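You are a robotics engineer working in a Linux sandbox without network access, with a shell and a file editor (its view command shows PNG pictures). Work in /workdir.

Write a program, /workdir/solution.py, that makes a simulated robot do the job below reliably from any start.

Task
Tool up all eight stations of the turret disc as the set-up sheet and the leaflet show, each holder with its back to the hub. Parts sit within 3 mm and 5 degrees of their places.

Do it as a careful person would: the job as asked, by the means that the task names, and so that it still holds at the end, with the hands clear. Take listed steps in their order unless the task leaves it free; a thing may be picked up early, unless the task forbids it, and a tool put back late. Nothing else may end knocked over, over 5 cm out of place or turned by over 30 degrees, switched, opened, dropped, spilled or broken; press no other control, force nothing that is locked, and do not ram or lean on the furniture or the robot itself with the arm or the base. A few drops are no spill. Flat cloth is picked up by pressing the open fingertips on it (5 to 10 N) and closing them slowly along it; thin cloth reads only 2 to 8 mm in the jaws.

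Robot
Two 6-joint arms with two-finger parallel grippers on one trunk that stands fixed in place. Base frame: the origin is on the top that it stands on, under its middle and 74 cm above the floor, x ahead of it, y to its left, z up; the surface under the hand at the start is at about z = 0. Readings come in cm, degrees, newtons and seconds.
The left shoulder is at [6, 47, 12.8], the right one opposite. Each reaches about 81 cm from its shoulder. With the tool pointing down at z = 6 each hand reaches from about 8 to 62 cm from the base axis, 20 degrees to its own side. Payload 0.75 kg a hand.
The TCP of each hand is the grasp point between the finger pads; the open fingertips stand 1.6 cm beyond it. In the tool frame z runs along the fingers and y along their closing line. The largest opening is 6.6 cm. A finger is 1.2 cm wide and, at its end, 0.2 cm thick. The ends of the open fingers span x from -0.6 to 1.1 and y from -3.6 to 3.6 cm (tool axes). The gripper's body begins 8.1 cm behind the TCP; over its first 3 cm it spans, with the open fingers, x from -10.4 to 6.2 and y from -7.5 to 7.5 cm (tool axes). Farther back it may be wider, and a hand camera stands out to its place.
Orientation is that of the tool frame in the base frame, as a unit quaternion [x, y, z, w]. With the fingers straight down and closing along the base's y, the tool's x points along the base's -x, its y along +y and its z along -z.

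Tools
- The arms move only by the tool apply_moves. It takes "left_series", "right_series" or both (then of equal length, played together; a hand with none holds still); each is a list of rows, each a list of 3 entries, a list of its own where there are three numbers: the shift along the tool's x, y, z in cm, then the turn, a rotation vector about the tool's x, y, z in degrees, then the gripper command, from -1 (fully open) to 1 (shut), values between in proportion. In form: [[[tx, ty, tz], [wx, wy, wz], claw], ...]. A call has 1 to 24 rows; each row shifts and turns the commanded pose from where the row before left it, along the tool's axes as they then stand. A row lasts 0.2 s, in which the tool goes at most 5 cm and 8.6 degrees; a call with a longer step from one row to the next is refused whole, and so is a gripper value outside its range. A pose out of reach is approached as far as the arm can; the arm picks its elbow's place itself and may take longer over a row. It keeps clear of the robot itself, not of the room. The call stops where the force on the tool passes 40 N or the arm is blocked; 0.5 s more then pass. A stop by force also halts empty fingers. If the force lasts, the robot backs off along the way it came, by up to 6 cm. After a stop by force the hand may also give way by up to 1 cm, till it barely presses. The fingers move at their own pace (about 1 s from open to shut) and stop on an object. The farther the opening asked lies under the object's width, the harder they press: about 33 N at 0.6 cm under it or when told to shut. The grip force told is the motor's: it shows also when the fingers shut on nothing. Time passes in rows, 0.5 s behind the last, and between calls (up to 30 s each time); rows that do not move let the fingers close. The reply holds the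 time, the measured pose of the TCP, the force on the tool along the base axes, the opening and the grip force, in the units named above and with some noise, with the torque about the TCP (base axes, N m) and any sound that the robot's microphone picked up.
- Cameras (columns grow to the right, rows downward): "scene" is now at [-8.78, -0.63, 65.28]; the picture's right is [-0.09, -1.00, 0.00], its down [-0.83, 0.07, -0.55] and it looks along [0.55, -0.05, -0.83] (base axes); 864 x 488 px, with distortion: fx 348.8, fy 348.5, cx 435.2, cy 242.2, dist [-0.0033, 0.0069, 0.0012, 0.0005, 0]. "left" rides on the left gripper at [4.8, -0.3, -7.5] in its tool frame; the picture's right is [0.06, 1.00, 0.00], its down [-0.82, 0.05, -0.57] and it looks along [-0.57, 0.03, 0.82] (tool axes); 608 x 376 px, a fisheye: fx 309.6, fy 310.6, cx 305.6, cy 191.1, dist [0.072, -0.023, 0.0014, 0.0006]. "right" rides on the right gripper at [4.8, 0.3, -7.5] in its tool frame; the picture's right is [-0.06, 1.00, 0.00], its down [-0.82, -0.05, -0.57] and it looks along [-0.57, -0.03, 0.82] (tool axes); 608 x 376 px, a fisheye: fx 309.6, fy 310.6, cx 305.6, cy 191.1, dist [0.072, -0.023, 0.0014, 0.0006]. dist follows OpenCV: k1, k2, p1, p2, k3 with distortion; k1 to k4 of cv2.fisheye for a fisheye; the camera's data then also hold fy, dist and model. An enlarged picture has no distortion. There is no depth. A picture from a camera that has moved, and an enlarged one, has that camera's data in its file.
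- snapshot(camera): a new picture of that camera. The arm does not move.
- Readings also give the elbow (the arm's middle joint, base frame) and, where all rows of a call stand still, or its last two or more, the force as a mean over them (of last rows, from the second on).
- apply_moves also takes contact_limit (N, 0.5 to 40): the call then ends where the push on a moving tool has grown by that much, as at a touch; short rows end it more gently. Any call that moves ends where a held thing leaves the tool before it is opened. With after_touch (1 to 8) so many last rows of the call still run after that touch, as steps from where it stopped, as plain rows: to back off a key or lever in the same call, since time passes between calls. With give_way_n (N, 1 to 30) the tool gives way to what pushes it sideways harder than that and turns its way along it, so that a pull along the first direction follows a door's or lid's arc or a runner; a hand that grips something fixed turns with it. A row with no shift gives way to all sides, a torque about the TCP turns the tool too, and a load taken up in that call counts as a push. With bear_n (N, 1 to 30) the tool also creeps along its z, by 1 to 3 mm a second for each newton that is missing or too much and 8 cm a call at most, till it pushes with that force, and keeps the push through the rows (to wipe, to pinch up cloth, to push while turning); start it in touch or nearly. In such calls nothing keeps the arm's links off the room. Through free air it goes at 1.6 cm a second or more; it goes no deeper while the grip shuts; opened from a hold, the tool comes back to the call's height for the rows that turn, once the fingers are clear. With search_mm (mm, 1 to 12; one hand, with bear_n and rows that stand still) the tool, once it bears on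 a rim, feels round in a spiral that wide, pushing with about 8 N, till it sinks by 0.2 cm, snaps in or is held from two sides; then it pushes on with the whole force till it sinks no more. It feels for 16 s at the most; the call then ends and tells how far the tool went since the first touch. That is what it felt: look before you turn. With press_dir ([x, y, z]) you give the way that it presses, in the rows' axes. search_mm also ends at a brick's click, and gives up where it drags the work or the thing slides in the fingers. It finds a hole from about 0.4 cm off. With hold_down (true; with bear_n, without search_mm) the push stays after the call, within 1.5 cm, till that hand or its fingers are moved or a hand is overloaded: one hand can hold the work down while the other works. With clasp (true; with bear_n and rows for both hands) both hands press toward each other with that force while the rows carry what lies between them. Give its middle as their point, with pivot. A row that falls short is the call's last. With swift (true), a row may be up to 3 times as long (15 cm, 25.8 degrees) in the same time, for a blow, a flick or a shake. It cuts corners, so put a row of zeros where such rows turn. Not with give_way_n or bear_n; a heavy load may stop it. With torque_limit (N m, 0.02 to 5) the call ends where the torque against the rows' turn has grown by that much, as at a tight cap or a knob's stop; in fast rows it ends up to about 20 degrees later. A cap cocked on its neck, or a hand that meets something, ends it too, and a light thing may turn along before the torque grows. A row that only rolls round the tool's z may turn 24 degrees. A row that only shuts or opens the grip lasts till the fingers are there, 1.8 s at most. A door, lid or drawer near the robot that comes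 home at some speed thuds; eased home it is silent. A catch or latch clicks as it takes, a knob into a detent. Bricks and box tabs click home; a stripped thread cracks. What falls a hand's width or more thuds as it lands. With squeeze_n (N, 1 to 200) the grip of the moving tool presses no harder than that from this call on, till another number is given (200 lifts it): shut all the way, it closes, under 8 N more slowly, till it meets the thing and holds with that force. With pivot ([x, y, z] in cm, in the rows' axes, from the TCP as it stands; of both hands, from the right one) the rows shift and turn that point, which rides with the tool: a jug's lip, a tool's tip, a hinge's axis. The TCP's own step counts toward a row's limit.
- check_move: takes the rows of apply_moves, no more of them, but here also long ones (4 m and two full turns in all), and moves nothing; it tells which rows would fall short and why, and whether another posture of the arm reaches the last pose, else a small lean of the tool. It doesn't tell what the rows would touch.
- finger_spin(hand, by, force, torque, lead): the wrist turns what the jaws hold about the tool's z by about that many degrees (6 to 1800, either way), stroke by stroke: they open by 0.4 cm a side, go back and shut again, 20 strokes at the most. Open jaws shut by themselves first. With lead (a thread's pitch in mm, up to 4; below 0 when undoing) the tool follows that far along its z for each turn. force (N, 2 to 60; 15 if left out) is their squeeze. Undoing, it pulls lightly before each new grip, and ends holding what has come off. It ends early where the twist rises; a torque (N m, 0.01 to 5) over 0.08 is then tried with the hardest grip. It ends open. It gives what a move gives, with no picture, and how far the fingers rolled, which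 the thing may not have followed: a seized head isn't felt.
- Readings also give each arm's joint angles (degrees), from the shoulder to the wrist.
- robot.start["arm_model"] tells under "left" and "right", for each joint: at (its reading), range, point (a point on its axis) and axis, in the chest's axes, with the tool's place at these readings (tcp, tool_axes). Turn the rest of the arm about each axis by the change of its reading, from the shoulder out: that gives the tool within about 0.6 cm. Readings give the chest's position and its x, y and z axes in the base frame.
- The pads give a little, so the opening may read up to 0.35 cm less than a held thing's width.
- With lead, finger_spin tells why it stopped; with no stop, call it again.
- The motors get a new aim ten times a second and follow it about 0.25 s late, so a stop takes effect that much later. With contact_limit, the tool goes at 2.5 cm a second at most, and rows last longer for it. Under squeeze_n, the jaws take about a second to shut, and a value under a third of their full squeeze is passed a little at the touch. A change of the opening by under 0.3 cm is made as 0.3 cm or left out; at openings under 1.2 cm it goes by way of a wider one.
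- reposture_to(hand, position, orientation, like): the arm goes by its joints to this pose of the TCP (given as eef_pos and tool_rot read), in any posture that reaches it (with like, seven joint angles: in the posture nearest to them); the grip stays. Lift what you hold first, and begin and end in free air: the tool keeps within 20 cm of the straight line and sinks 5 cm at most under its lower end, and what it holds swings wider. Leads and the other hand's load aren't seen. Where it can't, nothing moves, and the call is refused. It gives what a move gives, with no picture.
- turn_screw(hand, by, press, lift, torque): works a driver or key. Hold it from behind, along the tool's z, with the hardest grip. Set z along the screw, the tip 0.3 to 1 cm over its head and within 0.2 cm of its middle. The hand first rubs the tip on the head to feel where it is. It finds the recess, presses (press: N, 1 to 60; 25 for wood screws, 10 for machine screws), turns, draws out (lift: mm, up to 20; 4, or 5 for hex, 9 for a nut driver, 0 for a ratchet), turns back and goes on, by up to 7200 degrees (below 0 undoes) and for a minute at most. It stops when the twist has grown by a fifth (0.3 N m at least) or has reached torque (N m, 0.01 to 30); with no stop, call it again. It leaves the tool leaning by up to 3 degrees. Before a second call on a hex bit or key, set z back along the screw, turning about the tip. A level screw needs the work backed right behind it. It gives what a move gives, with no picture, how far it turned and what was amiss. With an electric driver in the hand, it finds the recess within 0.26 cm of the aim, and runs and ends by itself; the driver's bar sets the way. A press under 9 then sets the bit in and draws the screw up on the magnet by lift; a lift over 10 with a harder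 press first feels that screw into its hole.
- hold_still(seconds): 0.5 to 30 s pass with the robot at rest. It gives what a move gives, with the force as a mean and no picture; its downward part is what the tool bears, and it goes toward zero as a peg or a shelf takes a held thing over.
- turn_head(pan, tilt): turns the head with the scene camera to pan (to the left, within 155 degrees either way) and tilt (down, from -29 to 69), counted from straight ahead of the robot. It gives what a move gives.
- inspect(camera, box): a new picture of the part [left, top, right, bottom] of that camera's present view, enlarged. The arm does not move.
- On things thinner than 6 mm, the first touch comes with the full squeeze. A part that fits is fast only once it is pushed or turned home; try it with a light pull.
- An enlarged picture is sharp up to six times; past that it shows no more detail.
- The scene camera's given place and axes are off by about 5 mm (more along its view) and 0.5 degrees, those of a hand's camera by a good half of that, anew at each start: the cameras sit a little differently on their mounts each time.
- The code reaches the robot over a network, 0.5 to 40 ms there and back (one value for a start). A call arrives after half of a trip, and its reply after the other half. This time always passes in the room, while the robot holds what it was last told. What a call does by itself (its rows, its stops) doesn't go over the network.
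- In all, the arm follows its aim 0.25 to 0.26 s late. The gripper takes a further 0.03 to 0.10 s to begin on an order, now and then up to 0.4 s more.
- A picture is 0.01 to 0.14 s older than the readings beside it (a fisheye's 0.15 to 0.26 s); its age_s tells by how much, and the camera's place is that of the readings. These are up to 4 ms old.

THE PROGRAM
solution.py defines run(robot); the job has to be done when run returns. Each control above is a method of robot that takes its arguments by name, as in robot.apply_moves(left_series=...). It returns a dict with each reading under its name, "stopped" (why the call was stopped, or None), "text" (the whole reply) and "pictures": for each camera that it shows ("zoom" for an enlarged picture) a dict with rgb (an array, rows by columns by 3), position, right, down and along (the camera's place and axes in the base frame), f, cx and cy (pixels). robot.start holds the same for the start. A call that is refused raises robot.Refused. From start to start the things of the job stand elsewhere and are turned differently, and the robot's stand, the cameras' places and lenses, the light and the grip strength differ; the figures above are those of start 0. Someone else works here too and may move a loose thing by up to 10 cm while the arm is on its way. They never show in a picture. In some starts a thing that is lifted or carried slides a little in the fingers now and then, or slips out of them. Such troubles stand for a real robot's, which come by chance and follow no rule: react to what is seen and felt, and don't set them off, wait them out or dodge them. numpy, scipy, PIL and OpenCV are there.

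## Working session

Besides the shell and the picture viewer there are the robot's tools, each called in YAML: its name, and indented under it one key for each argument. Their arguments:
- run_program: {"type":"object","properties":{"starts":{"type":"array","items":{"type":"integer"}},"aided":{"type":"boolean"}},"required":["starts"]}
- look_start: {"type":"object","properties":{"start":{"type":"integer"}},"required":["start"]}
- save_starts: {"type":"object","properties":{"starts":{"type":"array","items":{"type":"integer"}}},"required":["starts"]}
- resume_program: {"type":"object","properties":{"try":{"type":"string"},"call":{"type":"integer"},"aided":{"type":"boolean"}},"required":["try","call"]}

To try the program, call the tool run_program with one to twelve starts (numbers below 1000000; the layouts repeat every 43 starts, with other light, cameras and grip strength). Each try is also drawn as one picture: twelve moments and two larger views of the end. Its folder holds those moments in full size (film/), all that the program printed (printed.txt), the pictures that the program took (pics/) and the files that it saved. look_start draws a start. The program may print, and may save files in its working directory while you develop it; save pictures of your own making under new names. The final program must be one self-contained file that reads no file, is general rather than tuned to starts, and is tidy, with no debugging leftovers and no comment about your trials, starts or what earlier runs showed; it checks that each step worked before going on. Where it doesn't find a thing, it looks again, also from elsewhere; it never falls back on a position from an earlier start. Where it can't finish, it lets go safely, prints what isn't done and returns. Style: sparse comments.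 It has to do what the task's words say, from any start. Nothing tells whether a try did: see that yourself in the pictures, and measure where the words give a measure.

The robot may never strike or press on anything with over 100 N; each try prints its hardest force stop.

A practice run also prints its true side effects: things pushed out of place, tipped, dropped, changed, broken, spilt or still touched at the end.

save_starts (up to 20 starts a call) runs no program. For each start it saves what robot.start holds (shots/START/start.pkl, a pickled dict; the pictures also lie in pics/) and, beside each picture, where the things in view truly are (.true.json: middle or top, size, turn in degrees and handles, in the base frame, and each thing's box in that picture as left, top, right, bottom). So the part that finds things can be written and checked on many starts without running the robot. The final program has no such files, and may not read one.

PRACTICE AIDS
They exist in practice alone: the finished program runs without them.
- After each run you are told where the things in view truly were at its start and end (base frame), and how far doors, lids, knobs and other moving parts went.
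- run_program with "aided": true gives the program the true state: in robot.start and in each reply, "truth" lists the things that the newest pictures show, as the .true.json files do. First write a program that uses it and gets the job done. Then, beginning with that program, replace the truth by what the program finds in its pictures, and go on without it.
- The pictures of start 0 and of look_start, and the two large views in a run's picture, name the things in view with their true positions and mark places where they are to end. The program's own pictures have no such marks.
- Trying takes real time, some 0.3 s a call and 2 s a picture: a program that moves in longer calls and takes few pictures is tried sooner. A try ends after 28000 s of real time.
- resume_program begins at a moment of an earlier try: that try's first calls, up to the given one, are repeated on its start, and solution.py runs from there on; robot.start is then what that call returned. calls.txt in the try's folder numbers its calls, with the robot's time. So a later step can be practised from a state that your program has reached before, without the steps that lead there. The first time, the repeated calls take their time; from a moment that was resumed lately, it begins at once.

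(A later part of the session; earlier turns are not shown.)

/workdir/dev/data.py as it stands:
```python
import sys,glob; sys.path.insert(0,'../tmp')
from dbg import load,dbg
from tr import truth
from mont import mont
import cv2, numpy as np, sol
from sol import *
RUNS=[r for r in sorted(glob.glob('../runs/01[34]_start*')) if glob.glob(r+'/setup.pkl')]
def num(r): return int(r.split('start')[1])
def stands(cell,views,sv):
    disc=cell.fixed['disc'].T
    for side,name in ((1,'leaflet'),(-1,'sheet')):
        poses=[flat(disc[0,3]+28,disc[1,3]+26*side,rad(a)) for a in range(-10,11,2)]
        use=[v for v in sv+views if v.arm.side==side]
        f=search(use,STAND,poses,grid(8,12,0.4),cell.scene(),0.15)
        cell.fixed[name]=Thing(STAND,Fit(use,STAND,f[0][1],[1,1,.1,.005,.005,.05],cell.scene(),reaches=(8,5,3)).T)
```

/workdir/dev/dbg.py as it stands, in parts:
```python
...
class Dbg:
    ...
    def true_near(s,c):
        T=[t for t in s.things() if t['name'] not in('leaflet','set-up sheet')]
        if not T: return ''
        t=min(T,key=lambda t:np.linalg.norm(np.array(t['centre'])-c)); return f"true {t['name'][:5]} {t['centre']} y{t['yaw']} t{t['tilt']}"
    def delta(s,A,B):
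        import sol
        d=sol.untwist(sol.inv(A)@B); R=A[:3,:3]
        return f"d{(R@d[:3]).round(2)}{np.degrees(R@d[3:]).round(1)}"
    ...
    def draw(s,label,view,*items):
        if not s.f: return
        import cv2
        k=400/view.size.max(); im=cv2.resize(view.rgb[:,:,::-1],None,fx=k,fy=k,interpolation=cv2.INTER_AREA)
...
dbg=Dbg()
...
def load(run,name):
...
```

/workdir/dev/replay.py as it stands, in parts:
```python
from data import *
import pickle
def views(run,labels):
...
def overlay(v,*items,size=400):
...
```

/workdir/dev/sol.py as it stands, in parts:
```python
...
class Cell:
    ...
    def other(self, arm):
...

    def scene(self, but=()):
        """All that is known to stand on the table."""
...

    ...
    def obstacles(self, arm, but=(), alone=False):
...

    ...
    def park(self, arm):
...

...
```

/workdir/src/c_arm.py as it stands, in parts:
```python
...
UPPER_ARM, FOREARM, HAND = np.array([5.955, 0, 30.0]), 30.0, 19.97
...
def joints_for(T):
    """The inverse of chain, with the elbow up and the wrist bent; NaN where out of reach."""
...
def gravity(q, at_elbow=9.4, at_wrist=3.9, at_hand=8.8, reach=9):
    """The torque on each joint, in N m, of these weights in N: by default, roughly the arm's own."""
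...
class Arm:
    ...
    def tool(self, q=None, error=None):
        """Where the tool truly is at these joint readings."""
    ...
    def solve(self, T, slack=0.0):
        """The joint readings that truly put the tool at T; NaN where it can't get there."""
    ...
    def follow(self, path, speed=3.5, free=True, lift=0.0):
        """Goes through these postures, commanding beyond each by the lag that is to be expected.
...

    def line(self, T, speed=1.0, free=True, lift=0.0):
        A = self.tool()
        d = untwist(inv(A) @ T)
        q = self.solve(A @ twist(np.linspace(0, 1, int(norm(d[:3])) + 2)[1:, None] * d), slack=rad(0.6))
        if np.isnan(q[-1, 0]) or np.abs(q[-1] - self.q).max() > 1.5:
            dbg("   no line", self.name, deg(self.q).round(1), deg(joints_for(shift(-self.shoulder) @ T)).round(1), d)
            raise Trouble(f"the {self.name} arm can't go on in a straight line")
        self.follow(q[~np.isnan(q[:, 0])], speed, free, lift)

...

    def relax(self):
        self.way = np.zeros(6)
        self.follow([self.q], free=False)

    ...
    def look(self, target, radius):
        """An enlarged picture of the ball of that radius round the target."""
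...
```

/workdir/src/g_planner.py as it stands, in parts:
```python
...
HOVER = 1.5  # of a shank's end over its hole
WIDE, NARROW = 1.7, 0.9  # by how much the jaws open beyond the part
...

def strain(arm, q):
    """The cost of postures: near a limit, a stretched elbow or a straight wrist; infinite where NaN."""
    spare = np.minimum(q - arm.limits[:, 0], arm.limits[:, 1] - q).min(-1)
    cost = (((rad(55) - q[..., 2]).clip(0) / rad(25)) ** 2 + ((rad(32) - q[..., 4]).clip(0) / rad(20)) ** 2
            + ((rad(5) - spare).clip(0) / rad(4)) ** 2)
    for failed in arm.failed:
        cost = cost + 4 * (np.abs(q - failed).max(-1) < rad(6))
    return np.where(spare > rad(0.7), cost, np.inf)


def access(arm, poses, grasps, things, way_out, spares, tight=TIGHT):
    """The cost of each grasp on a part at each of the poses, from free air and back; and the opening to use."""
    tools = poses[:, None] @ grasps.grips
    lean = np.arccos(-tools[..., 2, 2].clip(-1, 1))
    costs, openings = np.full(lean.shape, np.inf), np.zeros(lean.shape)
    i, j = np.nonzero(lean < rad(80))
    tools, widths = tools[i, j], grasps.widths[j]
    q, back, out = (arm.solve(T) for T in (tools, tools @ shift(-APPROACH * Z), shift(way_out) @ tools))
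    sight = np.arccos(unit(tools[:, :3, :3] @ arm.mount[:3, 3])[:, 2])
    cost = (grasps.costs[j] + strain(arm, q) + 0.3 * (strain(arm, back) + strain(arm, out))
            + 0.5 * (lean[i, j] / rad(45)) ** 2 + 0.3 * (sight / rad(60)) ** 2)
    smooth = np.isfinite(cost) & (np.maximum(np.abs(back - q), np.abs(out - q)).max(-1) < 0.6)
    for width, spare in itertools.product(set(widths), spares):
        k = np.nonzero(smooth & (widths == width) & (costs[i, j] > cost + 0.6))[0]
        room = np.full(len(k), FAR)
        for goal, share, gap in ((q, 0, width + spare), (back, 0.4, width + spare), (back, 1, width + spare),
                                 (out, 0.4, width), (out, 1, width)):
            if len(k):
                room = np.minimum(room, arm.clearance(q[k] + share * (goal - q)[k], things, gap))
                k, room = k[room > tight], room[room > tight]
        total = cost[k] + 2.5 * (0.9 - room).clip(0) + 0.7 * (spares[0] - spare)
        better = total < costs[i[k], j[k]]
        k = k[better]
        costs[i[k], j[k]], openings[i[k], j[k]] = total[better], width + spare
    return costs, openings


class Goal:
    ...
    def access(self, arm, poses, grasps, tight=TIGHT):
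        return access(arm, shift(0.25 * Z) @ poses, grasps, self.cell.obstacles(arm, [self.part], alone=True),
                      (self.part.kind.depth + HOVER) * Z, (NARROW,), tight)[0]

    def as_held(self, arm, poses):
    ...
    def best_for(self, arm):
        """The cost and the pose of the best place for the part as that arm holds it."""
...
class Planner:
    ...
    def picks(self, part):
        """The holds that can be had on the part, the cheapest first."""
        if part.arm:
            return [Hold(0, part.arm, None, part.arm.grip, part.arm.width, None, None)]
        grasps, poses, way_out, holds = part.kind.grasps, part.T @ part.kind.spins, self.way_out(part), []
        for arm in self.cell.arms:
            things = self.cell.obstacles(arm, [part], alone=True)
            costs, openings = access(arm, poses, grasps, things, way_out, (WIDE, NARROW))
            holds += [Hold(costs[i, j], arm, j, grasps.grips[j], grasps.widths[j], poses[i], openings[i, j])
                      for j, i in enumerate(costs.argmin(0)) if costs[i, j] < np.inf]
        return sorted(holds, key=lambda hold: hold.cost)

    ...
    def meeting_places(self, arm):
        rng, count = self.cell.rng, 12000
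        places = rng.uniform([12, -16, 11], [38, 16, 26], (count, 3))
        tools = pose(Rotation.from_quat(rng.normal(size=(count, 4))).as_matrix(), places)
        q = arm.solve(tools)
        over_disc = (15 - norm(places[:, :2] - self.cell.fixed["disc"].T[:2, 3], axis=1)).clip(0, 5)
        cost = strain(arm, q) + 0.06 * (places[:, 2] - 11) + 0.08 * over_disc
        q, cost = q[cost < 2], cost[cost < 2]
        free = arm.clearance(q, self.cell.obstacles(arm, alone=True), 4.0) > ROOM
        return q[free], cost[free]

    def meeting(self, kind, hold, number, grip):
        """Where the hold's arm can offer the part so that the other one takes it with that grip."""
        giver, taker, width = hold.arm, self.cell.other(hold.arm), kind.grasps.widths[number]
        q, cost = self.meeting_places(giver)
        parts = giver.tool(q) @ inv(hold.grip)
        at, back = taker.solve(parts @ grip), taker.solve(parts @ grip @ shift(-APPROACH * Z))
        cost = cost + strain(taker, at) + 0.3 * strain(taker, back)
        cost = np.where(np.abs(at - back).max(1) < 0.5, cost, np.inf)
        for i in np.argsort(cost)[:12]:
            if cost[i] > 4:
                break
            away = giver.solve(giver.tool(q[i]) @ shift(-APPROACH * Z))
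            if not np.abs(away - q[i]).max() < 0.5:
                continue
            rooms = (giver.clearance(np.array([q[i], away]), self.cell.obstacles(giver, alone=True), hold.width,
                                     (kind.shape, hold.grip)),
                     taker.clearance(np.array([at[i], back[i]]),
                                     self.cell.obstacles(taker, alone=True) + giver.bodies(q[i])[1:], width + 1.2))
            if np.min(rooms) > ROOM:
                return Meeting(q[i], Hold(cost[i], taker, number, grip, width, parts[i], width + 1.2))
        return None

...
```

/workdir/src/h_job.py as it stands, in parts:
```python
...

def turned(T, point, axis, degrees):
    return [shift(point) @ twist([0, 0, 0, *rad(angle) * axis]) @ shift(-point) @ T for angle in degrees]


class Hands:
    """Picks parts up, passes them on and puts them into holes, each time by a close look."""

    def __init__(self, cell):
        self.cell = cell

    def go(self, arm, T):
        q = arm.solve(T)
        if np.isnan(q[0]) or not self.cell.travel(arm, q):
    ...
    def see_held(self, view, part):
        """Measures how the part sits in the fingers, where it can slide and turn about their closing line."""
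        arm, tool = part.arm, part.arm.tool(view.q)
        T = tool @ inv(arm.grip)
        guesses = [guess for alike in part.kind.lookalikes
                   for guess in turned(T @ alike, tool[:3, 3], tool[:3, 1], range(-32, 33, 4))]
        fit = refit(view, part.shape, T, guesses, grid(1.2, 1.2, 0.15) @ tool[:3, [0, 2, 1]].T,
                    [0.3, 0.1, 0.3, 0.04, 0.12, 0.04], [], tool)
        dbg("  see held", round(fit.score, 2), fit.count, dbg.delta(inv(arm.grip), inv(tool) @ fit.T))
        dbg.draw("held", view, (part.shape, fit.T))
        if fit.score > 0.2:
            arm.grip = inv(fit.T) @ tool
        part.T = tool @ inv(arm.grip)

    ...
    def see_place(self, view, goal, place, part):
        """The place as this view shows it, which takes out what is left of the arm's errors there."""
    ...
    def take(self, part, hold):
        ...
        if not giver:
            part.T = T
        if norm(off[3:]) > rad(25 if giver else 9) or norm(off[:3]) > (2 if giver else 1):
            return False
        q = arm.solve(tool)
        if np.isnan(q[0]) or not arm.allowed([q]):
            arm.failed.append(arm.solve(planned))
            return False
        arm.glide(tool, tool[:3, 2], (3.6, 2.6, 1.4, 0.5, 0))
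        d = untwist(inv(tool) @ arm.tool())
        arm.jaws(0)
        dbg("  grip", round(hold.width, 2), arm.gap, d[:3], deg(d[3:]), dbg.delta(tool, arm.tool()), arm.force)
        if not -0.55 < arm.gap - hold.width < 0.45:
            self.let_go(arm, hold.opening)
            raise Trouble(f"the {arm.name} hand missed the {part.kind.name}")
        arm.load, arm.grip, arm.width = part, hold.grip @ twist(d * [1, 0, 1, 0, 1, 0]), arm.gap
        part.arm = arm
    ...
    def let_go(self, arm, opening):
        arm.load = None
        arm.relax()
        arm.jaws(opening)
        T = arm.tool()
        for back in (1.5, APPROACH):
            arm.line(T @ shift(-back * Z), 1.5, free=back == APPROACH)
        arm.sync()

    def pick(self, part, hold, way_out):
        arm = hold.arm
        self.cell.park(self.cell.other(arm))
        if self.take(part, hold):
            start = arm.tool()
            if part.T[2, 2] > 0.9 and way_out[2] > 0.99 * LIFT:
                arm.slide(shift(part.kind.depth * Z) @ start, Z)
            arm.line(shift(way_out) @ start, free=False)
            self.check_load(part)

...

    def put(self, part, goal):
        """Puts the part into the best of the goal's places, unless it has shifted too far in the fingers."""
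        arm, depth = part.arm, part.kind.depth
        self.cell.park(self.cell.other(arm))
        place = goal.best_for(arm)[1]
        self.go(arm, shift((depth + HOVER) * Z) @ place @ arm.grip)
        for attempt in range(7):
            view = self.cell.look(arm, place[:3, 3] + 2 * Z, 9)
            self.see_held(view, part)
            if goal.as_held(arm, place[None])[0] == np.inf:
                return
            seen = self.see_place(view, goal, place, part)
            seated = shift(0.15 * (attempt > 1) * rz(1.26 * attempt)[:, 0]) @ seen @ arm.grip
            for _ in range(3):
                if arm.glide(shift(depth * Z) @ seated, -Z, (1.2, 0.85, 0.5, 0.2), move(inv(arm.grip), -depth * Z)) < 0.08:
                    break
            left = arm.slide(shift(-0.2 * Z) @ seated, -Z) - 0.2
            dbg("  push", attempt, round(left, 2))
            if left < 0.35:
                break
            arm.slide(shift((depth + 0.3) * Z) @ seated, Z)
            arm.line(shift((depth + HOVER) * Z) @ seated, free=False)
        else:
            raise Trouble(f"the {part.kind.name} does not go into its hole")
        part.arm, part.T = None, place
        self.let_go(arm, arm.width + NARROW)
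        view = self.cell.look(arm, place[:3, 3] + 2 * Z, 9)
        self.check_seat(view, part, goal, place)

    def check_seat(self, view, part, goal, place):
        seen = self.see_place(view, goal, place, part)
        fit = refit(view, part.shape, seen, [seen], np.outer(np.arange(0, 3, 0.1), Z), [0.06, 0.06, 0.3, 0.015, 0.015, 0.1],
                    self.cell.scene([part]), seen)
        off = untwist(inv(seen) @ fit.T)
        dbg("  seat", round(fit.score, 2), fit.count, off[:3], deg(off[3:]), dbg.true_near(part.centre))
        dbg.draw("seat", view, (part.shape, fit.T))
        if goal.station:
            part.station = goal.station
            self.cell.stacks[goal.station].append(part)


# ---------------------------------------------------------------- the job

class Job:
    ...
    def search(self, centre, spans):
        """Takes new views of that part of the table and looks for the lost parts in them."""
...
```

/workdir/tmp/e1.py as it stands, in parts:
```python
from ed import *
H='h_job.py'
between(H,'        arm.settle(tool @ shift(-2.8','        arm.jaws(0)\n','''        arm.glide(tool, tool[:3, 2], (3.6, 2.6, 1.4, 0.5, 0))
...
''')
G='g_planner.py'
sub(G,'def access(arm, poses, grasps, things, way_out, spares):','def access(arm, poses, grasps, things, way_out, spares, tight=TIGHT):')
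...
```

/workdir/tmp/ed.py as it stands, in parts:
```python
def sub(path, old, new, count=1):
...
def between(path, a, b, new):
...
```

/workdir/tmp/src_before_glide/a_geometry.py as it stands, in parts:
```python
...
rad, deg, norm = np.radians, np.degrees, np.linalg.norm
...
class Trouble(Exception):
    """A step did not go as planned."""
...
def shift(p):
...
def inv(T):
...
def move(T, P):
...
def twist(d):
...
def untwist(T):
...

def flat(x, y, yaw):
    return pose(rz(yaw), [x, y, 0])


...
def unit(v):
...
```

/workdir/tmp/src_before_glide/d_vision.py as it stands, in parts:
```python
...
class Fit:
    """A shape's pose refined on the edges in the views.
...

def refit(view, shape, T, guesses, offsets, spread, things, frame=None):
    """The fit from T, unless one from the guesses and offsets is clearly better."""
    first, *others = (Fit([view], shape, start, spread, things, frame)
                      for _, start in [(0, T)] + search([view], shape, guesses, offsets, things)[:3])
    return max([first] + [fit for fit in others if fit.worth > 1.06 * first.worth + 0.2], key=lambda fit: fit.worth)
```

```bash
cd /workdir; cat > tmp/e2.py <<'EOF'
from ed import *
A='c_arm.py'
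between(A,'    def line(self','    def relax(','''    def line(self, *poses, speed=1.0, free=True, lift=0.0):
        """Moves the tool straight from each of the poses to the next."""
        dense = []
        for A, B in zip((self.tool(), *poses), poses):
            d = untwist(inv(A) @ B)
            dense += list(A @ twist(np.linspace(0, 1, int(norm(d[:3])) + 2)[1:, None] * d))
        q = self.solve(np.array(dense), slack=rad(0.8))
        if np.isnan(q[-1, 0]) or np.abs(q[-1] - self.q).max() > 1.5:
            dbg("   no line", self.name, deg(self.q).round(1), deg(joints_for(shift(-self.shoulder) @ B)).round(1), d)
            raise Trouble(f"the {self.name} arm can't go on in a straight line")
        self.follow(q[~np.isnan(q[:, 0])], speed, free, lift)

    def glide(self, T, away, steps, point=np.zeros(3)):
        """Nears T in short steps, each of which corrects the last. Returns by how much the point misses its place."""
        for step in steps:
            self.line(shift(step * away) @ T)
            dbg("   glide", step, move(self.tool(), point) - move(T, point) - step * away, deg(untwist(self.tool() @ inv(T))[3:]))
        return move(self.tool(), point) - move(T, point)

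    def slide(self, T, way, mouth):
        """Slides the load up or down its hole to T; where it sticks, with a push and a wobble. Returns the way left."""
        tip = move(inv(self.grip), -self.load.kind.depth * Z)
        push, left = 0, (T - self.tool())[:3, 3] @ way
        for _ in range(16):
            inside = mouth[2] - move(self.tool(), tip)[2] > 0.4
            if left < 0.1 or push > (16 if inside and left > 0.4 else 8):
                break
            poses = [shift(-max(left - (0.3 if push else 0.7), 0) * way) @ T]
            if push and inside and left > 0.4:
                weak = unit(T[:3, 1] * [1, 1, 0])
                poses = (turned(poses[0], mouth, weak, (1 + push / 4, -1 - push / 4))
                         + turned(poses[0], mouth, np.cross(weak, Z), (push / 8, -push / 8)) + poses)
            self.line(*poses, speed=0.35 if push else 1.0, free=False, lift=push * way[2])
            left, before = (T - self.tool())[:3, 3] @ way, left
            dbg("   slide", push, len(poses), (self.tool() - T)[:3, 3], deg(untwist(self.tool() @ inv(T))[3:]), self.force[:3])
            push = push + 4 if before - left < 0.2 else push if before - left < 0.5 else max(push - 4, 0)
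        return left

''')
sub('a_geometry.py','''def flat(x, y, yaw):''','''def turned(T, point, axis, degrees):
    return [shift(point) @ twist([0, 0, 0, *rad(angle) * axis]) @ shift(-point) @ T for angle in degrees]


def flat(x, y, yaw):''')
H='h_job.py'
between(H,'def turned(','class Hands','')
between('d_vision.py','def refit(',None,'''def refit(view, shape, T, guesses, offsets, spread, things, frame=None):
    """The best fit from T, the guesses and the offsets; the farther from T, the better it has to be."""
    def merit(fit):
        apart = norm(move(fit.T, shape.skin) - move(T, shape.skin), axis=1).max()
        return fit.worth * (1 - 0.2 * min(1, apart / 0.45) ** 2)

    fits = [Fit([view], shape, T, np.divide(spread, 5), things, frame, (7, 5, 3))]
    fits += [Fit([view], shape, start, spread, things, frame)
             for _, start in [(0, T)] + search([view], shape, guesses, offsets, things)[:3]]
    return max(fits, key=merit)
''')
sub(H,'arm.glide(tool, tool[:3, 2], (3.6','arm.glide(tool, -tool[:3, 2], (3.6')
sub(H,'arm.line(T @ shift(-back * Z), 1.5, free','arm.line(T @ shift(-back * Z), speed=1.5, free')
sub(H,'arm.slide(shift(part.kind.depth * Z) @ start, Z)','arm.slide(shift(part.kind.depth * Z) @ start, Z, part.T[:3, 3])')
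sub(H,'''dbg("  see held", round(fit.score, 2), fit.count, dbg.delta(inv(arm.grip), inv(tool) @ fit.T))''','''dbg("  see held", round(fit.score, 2), fit.count, dbg.delta(inv(arm.grip), inv(tool) @ fit.T), round(deg(np.arccos(fit.T[2, 2])), 1), dbg.true_near(move(fit.T, part.shape.mid)))''')
between(H,'    def put(self','# ---------------------------------------------------------------- the job','''    def put(self, part, goal):
        """Puts the part into the best of the goal's places, unless it has shifted too far in the fingers."""
        arm, depth = part.arm, part.kind.depth
        self.cell.park(self.cell.other(arm))
        place = goal.best_for(arm)[1]
        # From the shoulder's side: stretched out and loaded, that joint can sink but hardly rise.
        away = Z + 0.35 * unit((arm.shoulder - place[:3, 3]) * [1, 1, 0])
        self.go(arm, shift(depth * Z + HOVER * away) @ place @ arm.grip)
        for aside in HOLE_SEARCH:
            view = self.cell.look(arm, place[:3, 3] + 2 * Z, 9)
            self.see_held(view, part)
            if goal.as_held(arm, place[None])[0] == np.inf:
                return
            seen = self.see_place(view, goal, place, part)
            across = unit(view.T[:3, 0] * [1, 1, 0])
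            seen = shift(aside[0] * np.cross(Z, across) + aside[1] * across) @ seen
            seated, tip = seen @ arm.grip, move(inv(arm.grip), -depth * Z)
            for steps in ((1, 0.65, 0.3, 0), (0.6, 0.3, 0), (0.6, 0.3, 0)):
                if norm(arm.glide(shift((depth + 0.2) * Z) @ seated, away, steps, tip)[:2]) < 0.09:
                    break
            left = arm.slide(shift(-0.2 * Z) @ seated, -Z, seen[:3, 3]) - 0.2
            dbg("  push", aside, round(left, 2))
            if left < 0.5:
                break
            arm.slide(shift((depth + 0.3) * Z) @ seated, Z, seen[:3, 3])
            arm.line(shift(depth * Z + HOVER * away) @ seated, free=False)
        else:
            raise Trouble(f"the {part.kind.name} does not go into its hole")
        part.arm, part.T = None, place
        self.let_go(arm, arm.width + NARROW)
        self.check_seat(self.cell.look(arm, place[:3, 3] + 2 * Z, 9), part, goal, place)

    def check_seat(self, view, part, goal, place):
        seen = self.see_place(view, goal, place, part)
        fit = refit(view, part.shape, seen, [seen], np.outer(np.arange(0, 3, 0.1), Z), [0.06, 0.06, 0.3, 0.015, 0.015, 0.1],
                    self.cell.scene([part]), seen)
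        off = untwist(inv(seen) @ fit.T)
        dbg("  seat", round(fit.score, 2), fit.count, off[:3], deg(off[3:]), dbg.true_near(part.centre))
        dbg.draw("seat", view, (part.shape, fit.T))
        if goal.station:
            part.station = goal.station
            self.cell.stacks[goal.station].append(part)


''')
sub(H,'class Hands:','''HOLE_SEARCH = [(0, 0), (0, 0), (0.17, 0), (-0.17, 0), (0, 0.17), (0, -0.17), (0.33, 0), (-0.33, 0)]


class Hands:''')
G='g_planner.py'
between(G,'def strain(','    for failed in','''def strain(arm, q, weight):
    """The cost of postures: near a limit, a stretched elbow, a straight wrist, a hard-worked shoulder; inf for NaN."""
    spare = np.minimum(q - arm.limits[:, 0], arm.limits[:, 1] - q).min(-1)
    effort = (gravity(q) + gravity(q, 0, 0, 1.45 * weight, HAND))[..., 1]
    cost = (((rad(55) - q[..., 2]).clip(0) / rad(25)) ** 2 + ((rad(32) - q[..., 4]).clip(0) / rad(20)) ** 2
            + ((rad(5) - spare).clip(0) / rad(4)) ** 2 + 0.6 * (effort - 11.5).clip(0) ** 2)
''')
sub(G,'def access(arm, poses, grasps, things,','def access(arm, poses, grasps, weight, things,')
sub(G,'strain(arm, q) + 0.3 * (strain(arm, back) + strain(arm, out))','strain(arm, q, weight) + 0.3 * (strain(arm, back, 0) + strain(arm, out, weight))')
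sub(G,'''        return access(arm, shift(0.25 * Z) @ poses, grasps, self.cell.obstacles(arm, [self.part], alone=True),
                      (self.part.kind.depth + HOVER) * Z, (NARROW,), tight)[0]''','''        kind, things = self.part.kind, self.cell.obstacles(arm, [self.part], alone=True)
        return access(arm, shift(0.25 * Z) @ poses, grasps, kind.weight, things, (kind.depth + HOVER) * Z, (NARROW,), tight)[0]''')
sub(G,'access(arm, poses, grasps, things, way_out, (WIDE','access(arm, poses, grasps, part.kind.weight, things, way_out, (WIDE')
sub(G,'cost = strain(arm, q) + 0.06','cost = strain(arm, q, 7) + 0.06')
sub(G,'cost + strain(taker, at) + 0.3 * strain(taker, back)','cost + strain(taker, at, 7) + 0.3 * strain(taker, back, 0)')
EOF
cd tmp && python3 e2.py; cd ..; python3 build.py; cd dev; OPENBLAS_NUM_THREADS=1 python3 t_plan.py 30 5 1 3
```

```text
30 [32.  5.] 20s 1:1 6:1 4:9(l3.0>r1.2) | 2:1 5:2 8:2 | 3:1 7:4 | 2:2 8:3 | 2:0 | 8:0 | 5:1 |
5 [37.  0.] 20s 6:3 1:5(l1.6>r3.6) 4:7(l1.6>r3.6) | 8:1 2:3 5:5 | 3:1 7:3 | 2:2 8:2 | 2:0 | 8:0 | 5:0 |
1 [37.  0.] 21s 6:3 1:5(l1.6>r3.6) 4:8(l4.4>r3.6) | 8:1 2:3 5:5 | 3:1 7:3 | 2:2 8:2 | 2:0 | 8:0 | 5:0 |
3 [37. -5.] 24s 1:3 4:6(l3.6>r1.2) 6:9(l1.6>r3.6) | 8:1 2:5 5:7 | 3:1 7:2 | 2:2 8:2 | 2:0 | 8:0 | 5:0 |
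```

run_program:
  starts: [30,5]
  aided: true

```text
start 30: the program ran to its end; ended at 876 s after 686 calls; force stops 0; side effects: none; picture: runs/027_start30/film.png
truly, at the start (base frame, cm): black turning holder middle [18.5, 32.3, 2.8], turned 8.0 degrees; black turning holder middle [30.0, 28.0, 3.6], turned -90.0 degrees; black turning holder middle [46.8, 36.6, 1.8], turned 82.0 degrees; silver boring holder middle [23.0, 39.1, 3.9], turned -90.0 degrees; silver boring holder middle [30.0, 39.1, 3.9], turned -90.0 degrees; silver boring holder middle [44.0, 18.7, 3.3], turned 170.0 degrees; red station stopper middle [40.9, -34.5, 2.4], turned -114.0 degrees; red station stopper middle [13.4, -19.2, 2.4], turned -113.0 degrees; brass sleeve middle [45.3, -27.9, 1.9], turned 33.0 degrees; brass sleeve middle [41.5, -19.4, 1.9], turned -18.0 degrees; gold spot drill middle [25.5, -29.0, 4.3], turned -90.0 degrees; long reamer middle [32.5, -29.0, 6.2], turned -90.0 degrees; thick black drill middle [32.5, -35.0, 5.7], turned -90.0 degrees; set-up sheet middle [60.3, -21.7, 13.3], turned -86.0 degrees; leaflet middle [59.8, 36.0, 13.3], turned -86.0 degrees
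truly, at the end (base frame, cm): black turning holder middle [40.0, 13.1, 7.0], turned 45.0 degrees; black turning holder middle [20.6, 5.0, 7.0], turned 180.0 degrees; black turning holder middle [40.0, -3.1, 7.0], turned -44.0 degrees; silver boring holder middle [25.1, -1.9, 7.3], turned -135.0 degrees; silver boring holder middle [41.8, 5.0, 7.3], turned -1.0 degrees; silver boring holder middle [25.1, 11.9, 7.3], turned 135.0 degrees; red station stopper middle [32.0, -4.4, 6.4], turned 66.0 degrees; red station stopper middle [32.0, 14.4, 6.4], turned -144.0 degrees; brass sleeve middle [25.2, 11.9, 9.9], turned 61.0 degrees; brass sleeve middle [25.2, -1.9, 9.9], turned 104.0 degrees; gold spot drill middle [25.2, -1.9, 11.5], turned -172.0 degrees; long reamer middle [6.4, 16.0, 0.6], turned -153.0 degrees; thick black drill middle [41.0, 5.1, 11.6], turned -180.0 degrees; leaflet middle [59.8, 36.0, 13.3], turned -86.0 degrees
left: None troubles 0

start 5: the program ran to its end; ended at 526 s after 388 calls; force stops 0; side effects: tu turn0 is still touched; picture: runs/027_start5/film.png
truly, at the start (base frame, cm): black turning holder middle [31.8, 52.1, 1.8], turned 126.0 degrees; black turning holder middle [35.0, 23.0, 3.6], turned -90.0 degrees; black turning holder middle [49.1, 30.6, 1.8], turned -86.0 degrees; silver boring holder middle [6.2, 26.4, 3.3], turned 58.0 degrees; silver boring holder middle [35.0, 34.1, 3.9], turned -90.0 degrees; silver boring holder middle [42.0, 34.1, 3.9], turned -90.0 degrees; red station stopper middle [16.8, -17.4, 2.4], turned -125.0 degrees; red station stopper middle [24.0, -14.6, 2.4], turned -2.0 degrees; brass sleeve middle [50.6, 15.1, 1.9], turned 174.0 degrees; brass sleeve middle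 [21.6, -27.4, 1.9], turned -67.0 degrees; gold spot drill middle [30.5, -34.0, 4.3], turned -90.0 degrees; long reamer middle [37.5, -34.0, 6.2], turned -90.0 degrees; thick black drill middle [37.5, -40.0, 5.7], turned -90.0 degrees; leaflet middle [67.0, 23.4, 13.3], turned -92.0 degrees; set-up sheet middle [60.9, -23.8, 13.3], turned -89.0 degrees
truly, at the end (base frame, cm): black turning holder middle [32.5, 49.6, 34.5], turned -57.0 degrees; black turning holder middle [45.1, 8.0, 7.0], turned 45.0 degrees; black turning holder middle [25.6, 0.0, 7.0], turned 180.0 degrees; silver boring holder middle [6.2, 26.4, 3.3], turned 58.0 degrees; silver boring holder middle [35.0, 34.1, 3.9], turned -90.0 degrees; silver boring holder middle [42.0, 34.1, 3.9], turned -90.0 degrees; red station stopper middle [16.8, -17.4, 2.4], turned -125.0 degrees; red station stopper middle [24.0, -14.6, 2.4], turned -2.0 degrees; brass sleeve middle [50.6, 15.1, 1.9], turned 174.0 degrees; brass sleeve middle [21.6, -27.4, 1.9], turned -67.0 degrees; gold spot drill middle [30.5, -34.0, 4.3], turned -90.0 degrees; long reamer middle [37.5, -34.0, 6.2], turned -90.0 degrees; thick black drill middle [37.5, -40.0, 5.7], turned -90.0 degrees
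left: black holder troubles 8
```

```bash
cd /workdir; grep 'TROUBLE\|PLAN\|push\|seat' runs/027_start30/log.txt | cut -c1-140 | tail -n +7; echo; grep 'TROUBLE\|PLAN\|push\|seat\|see held\|no way\|no line\|check_m' runs/027_start5/log.txt | cut -c1-150 | tail -n +14 | head -40
```

```text
[ 277 c199 p41]   push (0, 0) -0.12
[ 283 c205 p42]   seat 0.77 141 [ 0.    0.   -0.12] [0.04 0.   0.21] true black [20.6, 5.0, 7.0] y180.0 t0
[ 283 c205 p42] PLAN black holder 4 at [46.5 36.7  1.7], leaning 90, turned 82 cost 7.2 left w1.6 lean15 c1.4 > right w3.6 lean49 c0.5
[ 301 c219 p44] PLAN black holder 4 at [46.3 36.5  6.3], leaning 90, turned 82 cost 5.8 left > right w3.6 lean49 c0.5
[ 338 c245 p47] PLAN black holder 4 at [22.3 -2.5 15.7], leaning 50, turned -13 cost 1.6 right
[ 361 c266 p48]   push (0, 0) -0.08
[ 367 c272 p49]   seat 0.78 149 [-0.   -0.02 -0.06] [ 0.18 -0.05  0.8 ] true black [40.0, -3.1, 7.0] y-44.0 t0
[ 367 c272 p49] PLAN silver holder 2 at [22.5 38.9  4. ], leaning 0, turned -89 cost 1.2 left w3.6 lean0 c0.9
[ 392 c292 p51] PLAN silver holder 2 at [22.6 38.9  8.6], leaning 1, turned -89 cost 0.9 left
[ 417 c314 p52]   push (0, 0) -0.03
[ 422 c320 p53]   seat 0.56 137 [-0.01  0.02 -0.06] [-0.11  0.06 -0.29] true silve [25.1, -1.9, 7.3] y-135.0 t0
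[ 422 c320 p53] PLAN silver holder 5 at [29.5 39.   3.9], leaning 0, turned -90 cost 1.6 left w3.6 lean15 c0.7
[ 446 c338 p55] PLAN silver holder 5 at [29.4 39.   8.6], leaning 1, turned -90 cost 0.3 left
[ 469 c354 p56]   push (0, 0) -0.07
[ 474 c360 p57]   seat 0.57 144 [ 0.01 -0.01 -0.06] [ 0.06  0.18 -0.17] true silve [41.8, 5.0, 7.3] y0.0 t0
[ 474 c360 p57] PLAN silver holder 8 at [43.7 18.7  3.3], leaning 0, turned 170 cost 2.3 left w4.5 lean0 c1.2
[ 493 c377 p59] PLAN silver holder 8 at [43.7 18.7  7.9], leaning 0, turned 170 cost 0.1 left
[ 518 c397 p60]   push (0, 0) -0.04
[ 524 c403 p61]   seat 0.65 167 [-0.02 -0.01 -0.06] [-0.2  -0.25  0.46] true silve [25.1, 11.9, 7.3] y135.0 t0
[ 524 c403 p61] PLAN red stopper 3 at [ 40.7 -34.6   2.3], leaning 0, turned -0 cost 1.5 right w3.0 lean0 c0.6
[ 550 c423 p63] PLAN red stopper 3 at [ 40.6 -34.6   6.8], leaning 0, turned -180 cost 0.5 right
[ 574 c441 p64]   push (0, 0) -0.04
[ 580 c447 p65]   seat 0.62 90 [ 0.02  0.01 -0.02] [-0.09  0.06  0.  ] true red s [32.0, -4.4, 6.4] y66.0 t0
[ 580 c447 p65] PLAN red stopper 7 at [ 13.2 -19.4   2.3], leaning 0, turned -2 cost 3.7 right w3.0 lean30 c0.7
[ 598 c464 p67] PLAN red stopper 7 at [ 13.2 -19.4   6.9], leaning 0, turned 28 cost 2.2 right
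[ 619 c483 p68]   push (0, 0) -0.08
[ 625 c489 p69]   seat 0.83 79 [ 0.   -0.02 -0.08] [0.1  0.02 0.  ] true red s [32.0, 14.4, 6.4] y-144.0 t0
[ 625 c489 p69] PLAN brass sleeve 2 at [ 41.3 -19.5   1.8], leaning 0, turned 0 cost 1.9 right w2.7 lean0 c0.6
[ 653 c507 p71] PLAN brass sleeve 2 at [ 41.1 -19.8   6.4], leaning 1, turned -90 cost 1.1 right
[ 672 c521 p72]   push (0, 0) -0.11
[ 678 c527 p73]   seat 0.68 102 [ 0.    0.   -0.02] [-0.  0. -0.] true brass [25.2, -1.8, 9.9] y103.0 t0
[ 678 c527 p73] PLAN brass sleeve 8 at [ 45. -28.   2.], leaning 1, turned 1 cost 2.7 right w2.7 lean30 c0.7
[ 698 c544 p75] PLAN brass sleeve 8 at [ 44.9 -27.9   6.5], leaning 1, turned -29 cost 1.5 right
[ 714 c558 p76]   push (0, 0) -0.02
[ 720 c564 p77]   seat 0.76 89 [0.03 0.01 0.06] [-0.05  0.11 -0.  ] true brass [25.2, 11.9, 9.9] y61.0 t0
[ 720 c564 p77] PLAN gold drill 2 at [ 25.3 -29.1   4.3], leaning 0, turned -0 cost 0.2 right w1.2 lean15 c0.1
[ 743 c583 p79] PLAN gold drill 2 at [ 24.9 -29.1   8.8], leaning 0, turned 113 cost 0.1 right
[ 760 c598 p80]   push (0, 0) -0.18
[ 766 c604 p81]   seat 0.43 23 [-0.  0. -0.] [-0. -0. -0.] true gold  [25.2, -1.9, 11.5] y-172.0 t0
[ 766 c604 p81] PLAN reamer 8 at [ 32.3 -29.1   6.1], leaning 0, turned 0 cost 0.5 right w1.2 lean30 c0.2
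[ 792 c623 p83] PLAN reamer 8 at [ 30.3 -29.4  11. ], leaning 21, turned -90 cost 0.7 right
[ 816 c640 p84]   push (0, 0) -0.16
[ 822 c646 p85]   seat 0.09 81 [ 0. -0. -0.] [0.   0.01 0.  ] true brass [25.2, 11.9, 9.9] y61.0 t0
[ 822 c646 p85] PLAN black drill 5 at [ 32.3 -35.1   5.6], leaning 0, turned 0 cost 0.5 right w2.0 lean30 c0.2
[ 843 c663 p87] PLAN black drill 5 at [ 33.1 -35.5   9.2], leaning 17, turned 60 cost 0.5 right
[ 866 c678 p88]   push (0, 0) -1.72
[ 872 c684 p89]   seat 0.26 83 [ 0.03  0.   -0.02] [0.02 0.51 0.  ] true thick [41.0, 5.1, 11.6] y-180.0 t91

[ 302 c210 p45] PLAN black holder 1 at [13.7  2.6 15.8], leaning 73, turned -56 cost 1.6 right
[ 311 c214 p46]   see held 0.68 136 d[ 0.02  0.   -0.01][ 0.1 -0.1  0.1] 0.8 true black [26.0, -0.4, 11.6] y179.0 t1
[ 328 c230 p46]   push (0, 0) 0.12
[ 334 c236 p47]   seat 0.69 163 [ 0.01 -0.01 -0.11] [ 0.06 -0.07 -0.08] true black [25.6, 0.0, 7.0] y180.0 t0
[ 334 c236 p47] PLAN black holder 4 at [32.3 51.6  1.6], leaning 89, turned 126 cost 6.3 left w1.6 lean2 c1.3 > right w3.6 lean58 c0.0
[ 358 c253 p49]   see held 0.53 154 d[-0.61  0.1   1.31][ -1.9 -26.8  -0.9] 116.8 true black [31.6, 51.9, 5.3] y131.0 t117
[ 358 c253 p49] PLAN black holder 4 at [31.9 51.3  4.7], leaning 117, turned 127 cost 5.1 left > right w3.6 lean76 c0.2
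[ 370 c259 p50]   see held 0.52 157 d[ 0.01  0.05 -0.  ][-0.9  0.2 -0.6] 75.6 true black [17.9, -2.8, 13.7] y8.0 t75
[ 395 c275 p51] TROUBLE the right hand missed the black holder
[ 396 c277 p52]   see held 0.31 145 d[ 0.14  0.04 -1.02][-0.  26.7  0.9] 52.5 true black [17.7, -2.9, 13.4] y-17.0 t56
[ 397 c278 p52] PLAN black holder 4 at [18.1 -2.9 13.6], leaning 52, turned 10 cost 5.6 left > right w3.6 lean43 c0.2
[ 405 c285 p53]   see held 0.32 148 d[ 0.02 -0.02  0.12][0.3 1.4 0.3] 40.9 true black [23.6, 0.2, 13.9] y-22.0 t46
[ 410 c289 p54] TROUBLE the black holder is not where it was
[ 412 c291 p55]   see held 0.32 148 d[-0.   -0.   -0.01][ 0.  -0.1  0. ] 40.9 true black [23.6, 0.2, 14.0] y-22.0 t46
[ 413 c292 p55] PLAN black holder 4 at [24.  -0.  14.4], leaning 41, turned -1 cost 5.7 left > right w3.6 lean41 c0.2
[ 420 c299 p56]   see held 0.32 145 d[-0.01  0.   -0.05][-0.1 -0.7  0.1] 41.9 true black [23.5, 0.2, 13.9] y-22.0 t47
[ 425 c303 p57] TROUBLE the black holder is not where it was
[ 426 c305 p58]   see held 0.32 148 d[ 0.02 -0.01  0.04][0.3 0.8 0.2] 41.1 true black [23.5, 0.2, 14.0] y-22.0 t47
[ 427 c306 p58] PLAN black holder 4 at [23.9 -0.1 14.4], leaning 41, turned -1 cost 5.7 left > right w3.6 lean41 c0.2
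[ 434 c313 p59]   see held 0.37 117 d[-0.14  0.01 -0.24][-0.  -5.7 -0.2] 46.8 true black [23.5, 0.2, 13.9] y-22.0 t47
[ 439 c317 p60] TROUBLE the black holder is not where it was
[ 440 c319 p61]   see held 0.35 115 d[ 0.  0. -0.][ 0. -0.  0.] 46.7 true black [23.5, 0.1, 14.0] y-22.0 t47
[ 441 c320 p61] PLAN black holder 4 at [24.   0.2 14.4], leaning 47, turned -1 cost 5.5 left > right w3.6 lean47 c0.2
[ 448 c327 p62]   see held 0.36 115 d[-0.  0. -0.][ 0.  -0.1 -0. ] 47.0 true black [23.5, 0.1, 13.8] y-22.0 t47
[ 455 c332 p63] TROUBLE the black holder is not where it was
[ 456 c334 p64]   see held 0.36 115 d[ 0.  0. -0.][-0.  -0.1  0. ] 46.9 true black [23.5, 0.1, 13.9] y-22.0 t47
[ 458 c335 p64] PLAN black holder 4 at [23.9  0.1 14.4], leaning 47, turned -1 cost 5.5 left > right w3.6 lean47 c0.2
[ 467 c343 p65]   see held 0.35 113 d[-0.  0. -0.][ 0.  -0.2 -0. ] 46.9 true black [23.6, 0.1, 13.9] y-22.0 t47
[ 474 c348 p66] TROUBLE the black holder is not where it was
[ 476 c350 p67]   see held 0.35 112 d[ 0.01 -0.   -0.  ][ 0.1 -0.3  0.1] 47.2 true black [23.5, 0.1, 13.9] y-22.0 t47
[ 477 c351 p67] PLAN black holder 4 at [23.9  0.2 14.4], leaning 47, turned -1 cost 5.5 left > right w3.6 lean47 c0.2
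[ 486 c359 p68]   see held 0.35 109 d[0.01 0.   0.  ][-0.  -0.2  0. ] 47.2 true black [23.6, 0.1, 14.1] y-22.0 t47
[ 493 c364 p69] TROUBLE the black holder is not where it was
[ 494 c366 p70]   see held 0.35 108 d[0.01 0.   0.  ][-0.  -0.2  0. ] 47.3 true black [23.6, 0.1, 14.1] y-22.0 t47
[ 496 c367 p70] PLAN black holder 4 at [24.   0.1 14.6], leaning 47, turned -1 cost 5.4 left > right w3.6 lean48 c0.2
[ 505 c375 p71]   see held 0.34 119 d[0.01 0.01 0.07][-0.2  2.  -0.3] 46.0 true black [23.5, 0.2, 13.9] y-22.0 t47
[ 512 c380 p72] TROUBLE the black holder is not where it was
[ 513 c382 p73]   see held 0.34 120 d[-0.  0. -0.][-0.   0.1  0. ] 45.9 true black [23.5, 0.2, 13.9] y-22.0 t48
```

```bash
cd /workdir; grep -A75 'c604 p81. PLAN' runs/027_start30/log.txt | cut -c1-150 | grep -v 'glide [0-9]\.' | head -62; cd dev; python3 - <<'EOF'
from replay import *
ims=[]
for c,v,Ts in views('027_start30',('held','loose')):
    if v.index in (82,83,84,87,88): ims.append(cv2.resize(overlay(v,((REAMER if v.index<85 else BLACK_DRILL).shape,Ts[0])),(300,300)))
cv2.imwrite('../tmp/o.png',np.hstack(ims))
EOF
```

```text
[ 766 c604 p81] PLAN reamer 8 at [ 32.3 -29.1   6.1], leaning 0, turned 0 cost 0.5 right w1.2 lean30 c0.2
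[ 779 c609 p82]   see loose 0.6 40 5.9 d[-0.2  -0.02 -0.03][-0.   0.7 -0. ] true long  [32.5, -29.0, 6.2] y-90.0 t0
[ 784 c615 p82]    glide 0 [-0.02 -0.01 -0.01] [ 0.3  -0.15  0.17]
[ 785 c616 p82]   grip 1.2 1.1 [-0.02  0.01 -0.  ] [0.35 0.15 0.  ] d[-0.06 -0.02 -0.05][ 0.2 -0.   0.4] [-1.2  -1.5   2.9   0.1  -0.02  0.07]
[ 786 c617 p82]    slide 0 1 [ 0.05 -0.05 -2.23] [ 0.04  0.01 -0.1 ] [ 2.7  2.1 -4. ]
[ 788 c618 p82]    slide 0 1 [-0.07 -0.02 -1.53] [-0.18 -0.09  0.33] [ 2.3  1.5 -6.8]
[ 789 c619 p82]    slide 0 1 [ 0.01 -0.02 -0.79] [0.15 0.14 0.07] [ 1.3  1.3 -6.1]
[ 790 c620 p82]    slide 0 1 [-0.02 -0.08 -0.11] [ 0.13  0.26 -0.28] [ 2.1  0.9 -7. ]
[ 791 c621 p82]    slide 0 1 [ 0.02 -0.04 -0.01] [-0.15  0.04 -0.11] [ 1.6 -0.1 -5.9]
[ 792 c623 p83]   see held 0.27 27 d[-2.11 -0.   -1.8 ][  0.1 -20.2   0.1] 21.3 true long  [32.4, -29.2, 10.7] y-90.0 t1
[ 792 c623 p83] PLAN reamer 8 at [ 30.3 -29.4  11. ], leaning 21, turned -90 cost 0.7 right
[ 802 c627 p84]   see held 0.43 27 d[-0.    0.    0.04][-0.   0.2 -0.1] 0.3 true long  [24.1, 12.9, 19.4] y30.0 t21
[ 802 c627 p84]   see place 0.86 21 d[ 0.14 -0.    0.01][-0. -0. -0.]
[ 802 c627 p84]   see host 0.0 0 d[ 0. -0.  0.][ 0.  0. -0.]
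[ 802 c627 p84]   see host 0.87 9 d[0.01 0.01 0.  ][-0.  0.  0.]
[ 804 c628 p84]    glide 1 [-0.   -0.07 -0.09] [0.06 0.04 0.08]
[ 806 c631 p84]    glide 0 [-0.12 -0.08  0.04] [-0.17  0.06  0.13]
[ 809 c634 p84]    glide 0 [ 0.05 -0.06  0.22] [ 0.06  0.03 -0.28]
[ 810 c635 p84]    slide 0 1 [-0.01  0.03  2.89] [-0.06 -0.06  0.23] [1.2 0.5 1.4]
[ 812 c636 p84]    slide 0 1 [-0.04  0.03  2.43] [ 0.16 -0.19  0.22] [ 7.2 13.5 -0.3]
[ 813 c637 p84]    slide 0 1 [-0.02  0.04  1.57] [ 0.06 -0.07  0.11] [1.  3.  1.9]
[ 814 c638 p84]    slide 0 1 [0.01 0.01 0.92] [ 0.15 -0.12  0.06] [0.8 0.3 2.8]
[ 815 c639 p84]    slide 0 1 [ 0.01 -0.03  0.17] [ 0.05 -0.19 -0.06] [-1.2 -2.2  1.6]
[ 816 c640 p84]    slide 0 1 [0.04 0.06 0.04] [-0.    0.02 -0.14] [-1.2 -3.2 -0.7]
[ 816 c640 p84]   push (0, 0) -0.16
[ 822 c646 p85]   see place 0.88 21 d[0.08 0.01 0.01][ 0.   0.  -0.1]
[ 822 c646 p85]   see host 0.8 34 d[ 0.03  0.02 -0.  ][-0.1 -0.1  0.5]
[ 822 c646 p85]   see host 0.81 58 d[0.01 0.03 0.  ][-0. -0.  0.]
[ 822 c646 p85]   seat 0.09 81 [ 0. -0. -0.] [0.   0.01 0.  ] true brass [25.2, 11.9, 9.9] y61.0 t0
[ 822 c646 p85]   costs [5] [[0.5]]
[ 822 c646 p85] PLAN black drill 5 at [ 32.3 -35.1   5.6], leaning 0, turned 0 cost 0.5 right w2.0 lean30 c0.2
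[ 830 c650 p86]   see loose 0.58 43 9.4 d[-0.03  0.02 -0.03][0.1 0.1 0. ] true thick [32.5, -35.0, 5.7] y-90.0 t0
[ 836 c656 p86]    glide 0 [ 0.02  0.01 -0.06] [-0.02  0.03  0.05]
[ 837 c657 p86]   grip 2.0 1.8 [-0.04  0.02  0.05] [ 0.05  0.01 -0.03] d[-0.01  0.1  -0.14][-0.1 -0.1 -0.1] [ 3.6   0.5   4.2  -0.02  0.02  0.04]
[ 838 c658 p86]    slide 0 1 [-0.03  0.08 -1.8 ] [-0.2   0.2  -0.06] [ 0.6 -0.1 -8. ]
[ 840 c659 p86]    slide 0 1 [-0.05  0.05 -1.01] [-0.04  0.13  0.17] [ 1.3  1.5 -7. ]
[ 841 c660 p86]    slide 0 1 [-0.12  0.02 -0.27] [ 0.1   0.   -0.13] [ 1.9  0.9 -6.6]
[ 842 c661 p86]    slide 0 1 [-0.07 -0.07  0.07] [ 0.1  -0.14  0.  ] [ 1.9  0.3 -7.7]
[ 843 c663 p87]   see held 0.42 42 d[-1.95 -0.   -0.08][  0.3 -16.3   0.1] 16.7 true thick [32.4, -35.0, 10.3] y-90.0 t1
[ 843 c663 p87] PLAN black drill 5 at [ 33.1 -35.5   9.2], leaning 17, turned 60 cost 0.5 right
[ 848 c666 p88]   see held 0.42 43 d[ 0.01 -0.04 -0.03][0.4 0.2 0.4] 0.2 true thick [41.3, 5.2, 18.7] y-151.0 t16
[ 848 c666 p88]   see place 0.74 41 d[ 0.09 -0.01  0.05][ 0.1 -0.  -0.1]
[ 848 c666 p88]   see host 0.61 19 d[0. 0. 0.][-0.   0.  -0.1]
[ 849 c667 p88]    glide 1 [0.12 0.14 0.33] [ 0.42 -0.52  0.1 ]
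[ 852 c670 p88]    glide 0 [-0.04  0.04  0.19] [ 0.24  0.15 -0.24]
[ 853 c671 p88]    slide 0 1 [-0.01 -0.03  2.51] [-0.09  0.12 -0.17] [ 0.6 -0.2  1.1]
[ 854 c672 p88]    slide 0 1 [-0.02 -0.04  1.82] [ 0.02  0.01 -0.14] [0.6 0.6 1.4]
[ 855 c673 p88]    slide 0 1 [0.01 0.06 1.56] [ 0.53  0.07 -0.3 ] [0.6 2.1 5.2]
[ 856 c674 p88]    slide 0 1 [0.03 0.1  1.55] [ 0.86  0.1  -0.37] [3.  2.2 7. ]
[ 858 c675 p88]    slide 4 5 [-0.01 -0.07  1.52] [ 0.27 -0.16  0.05] [9.4 9.7 3.2]
[ 861 c676 p88]    slide 8 5 [ 0.03 -0.19  1.49] [-0.01 -0.02 -0.07] [6.4 5.3 5.7]
[ 863 c677 p88]    slide 12 5 [ 0.08 -0.32  1.42] [-0.34 -0.26  0.09] [ 6.4  4.9 11.1]
[ 866 c678 p88]    slide 16 5 [-0.62 -0.18 -1.52] [-2.87  1.29  1.26] [ 8.6 10.2  2.5]
[ 866 c678 p88]   push (0, 0) -1.72
[ 872 c684 p89]   see place 0.78 93 d[ 0.06 -0.02  0.07][-0.  -0.1 -0. ]
[ 872 c684 p89]   see host 0.47 82 d[-0.01 -0.04 -0.01][-0.   0.  -0.5]
[ 872 c684 p89]   seat 0.26 83 [ 0.03  0.   -0.02] [0.02 0.51 0.  ] true thick [41.0, 5.1, 11.6] y-180.0 t91
[ 876 c686 p89] end: wall 946 cpu 68 MB 360
```

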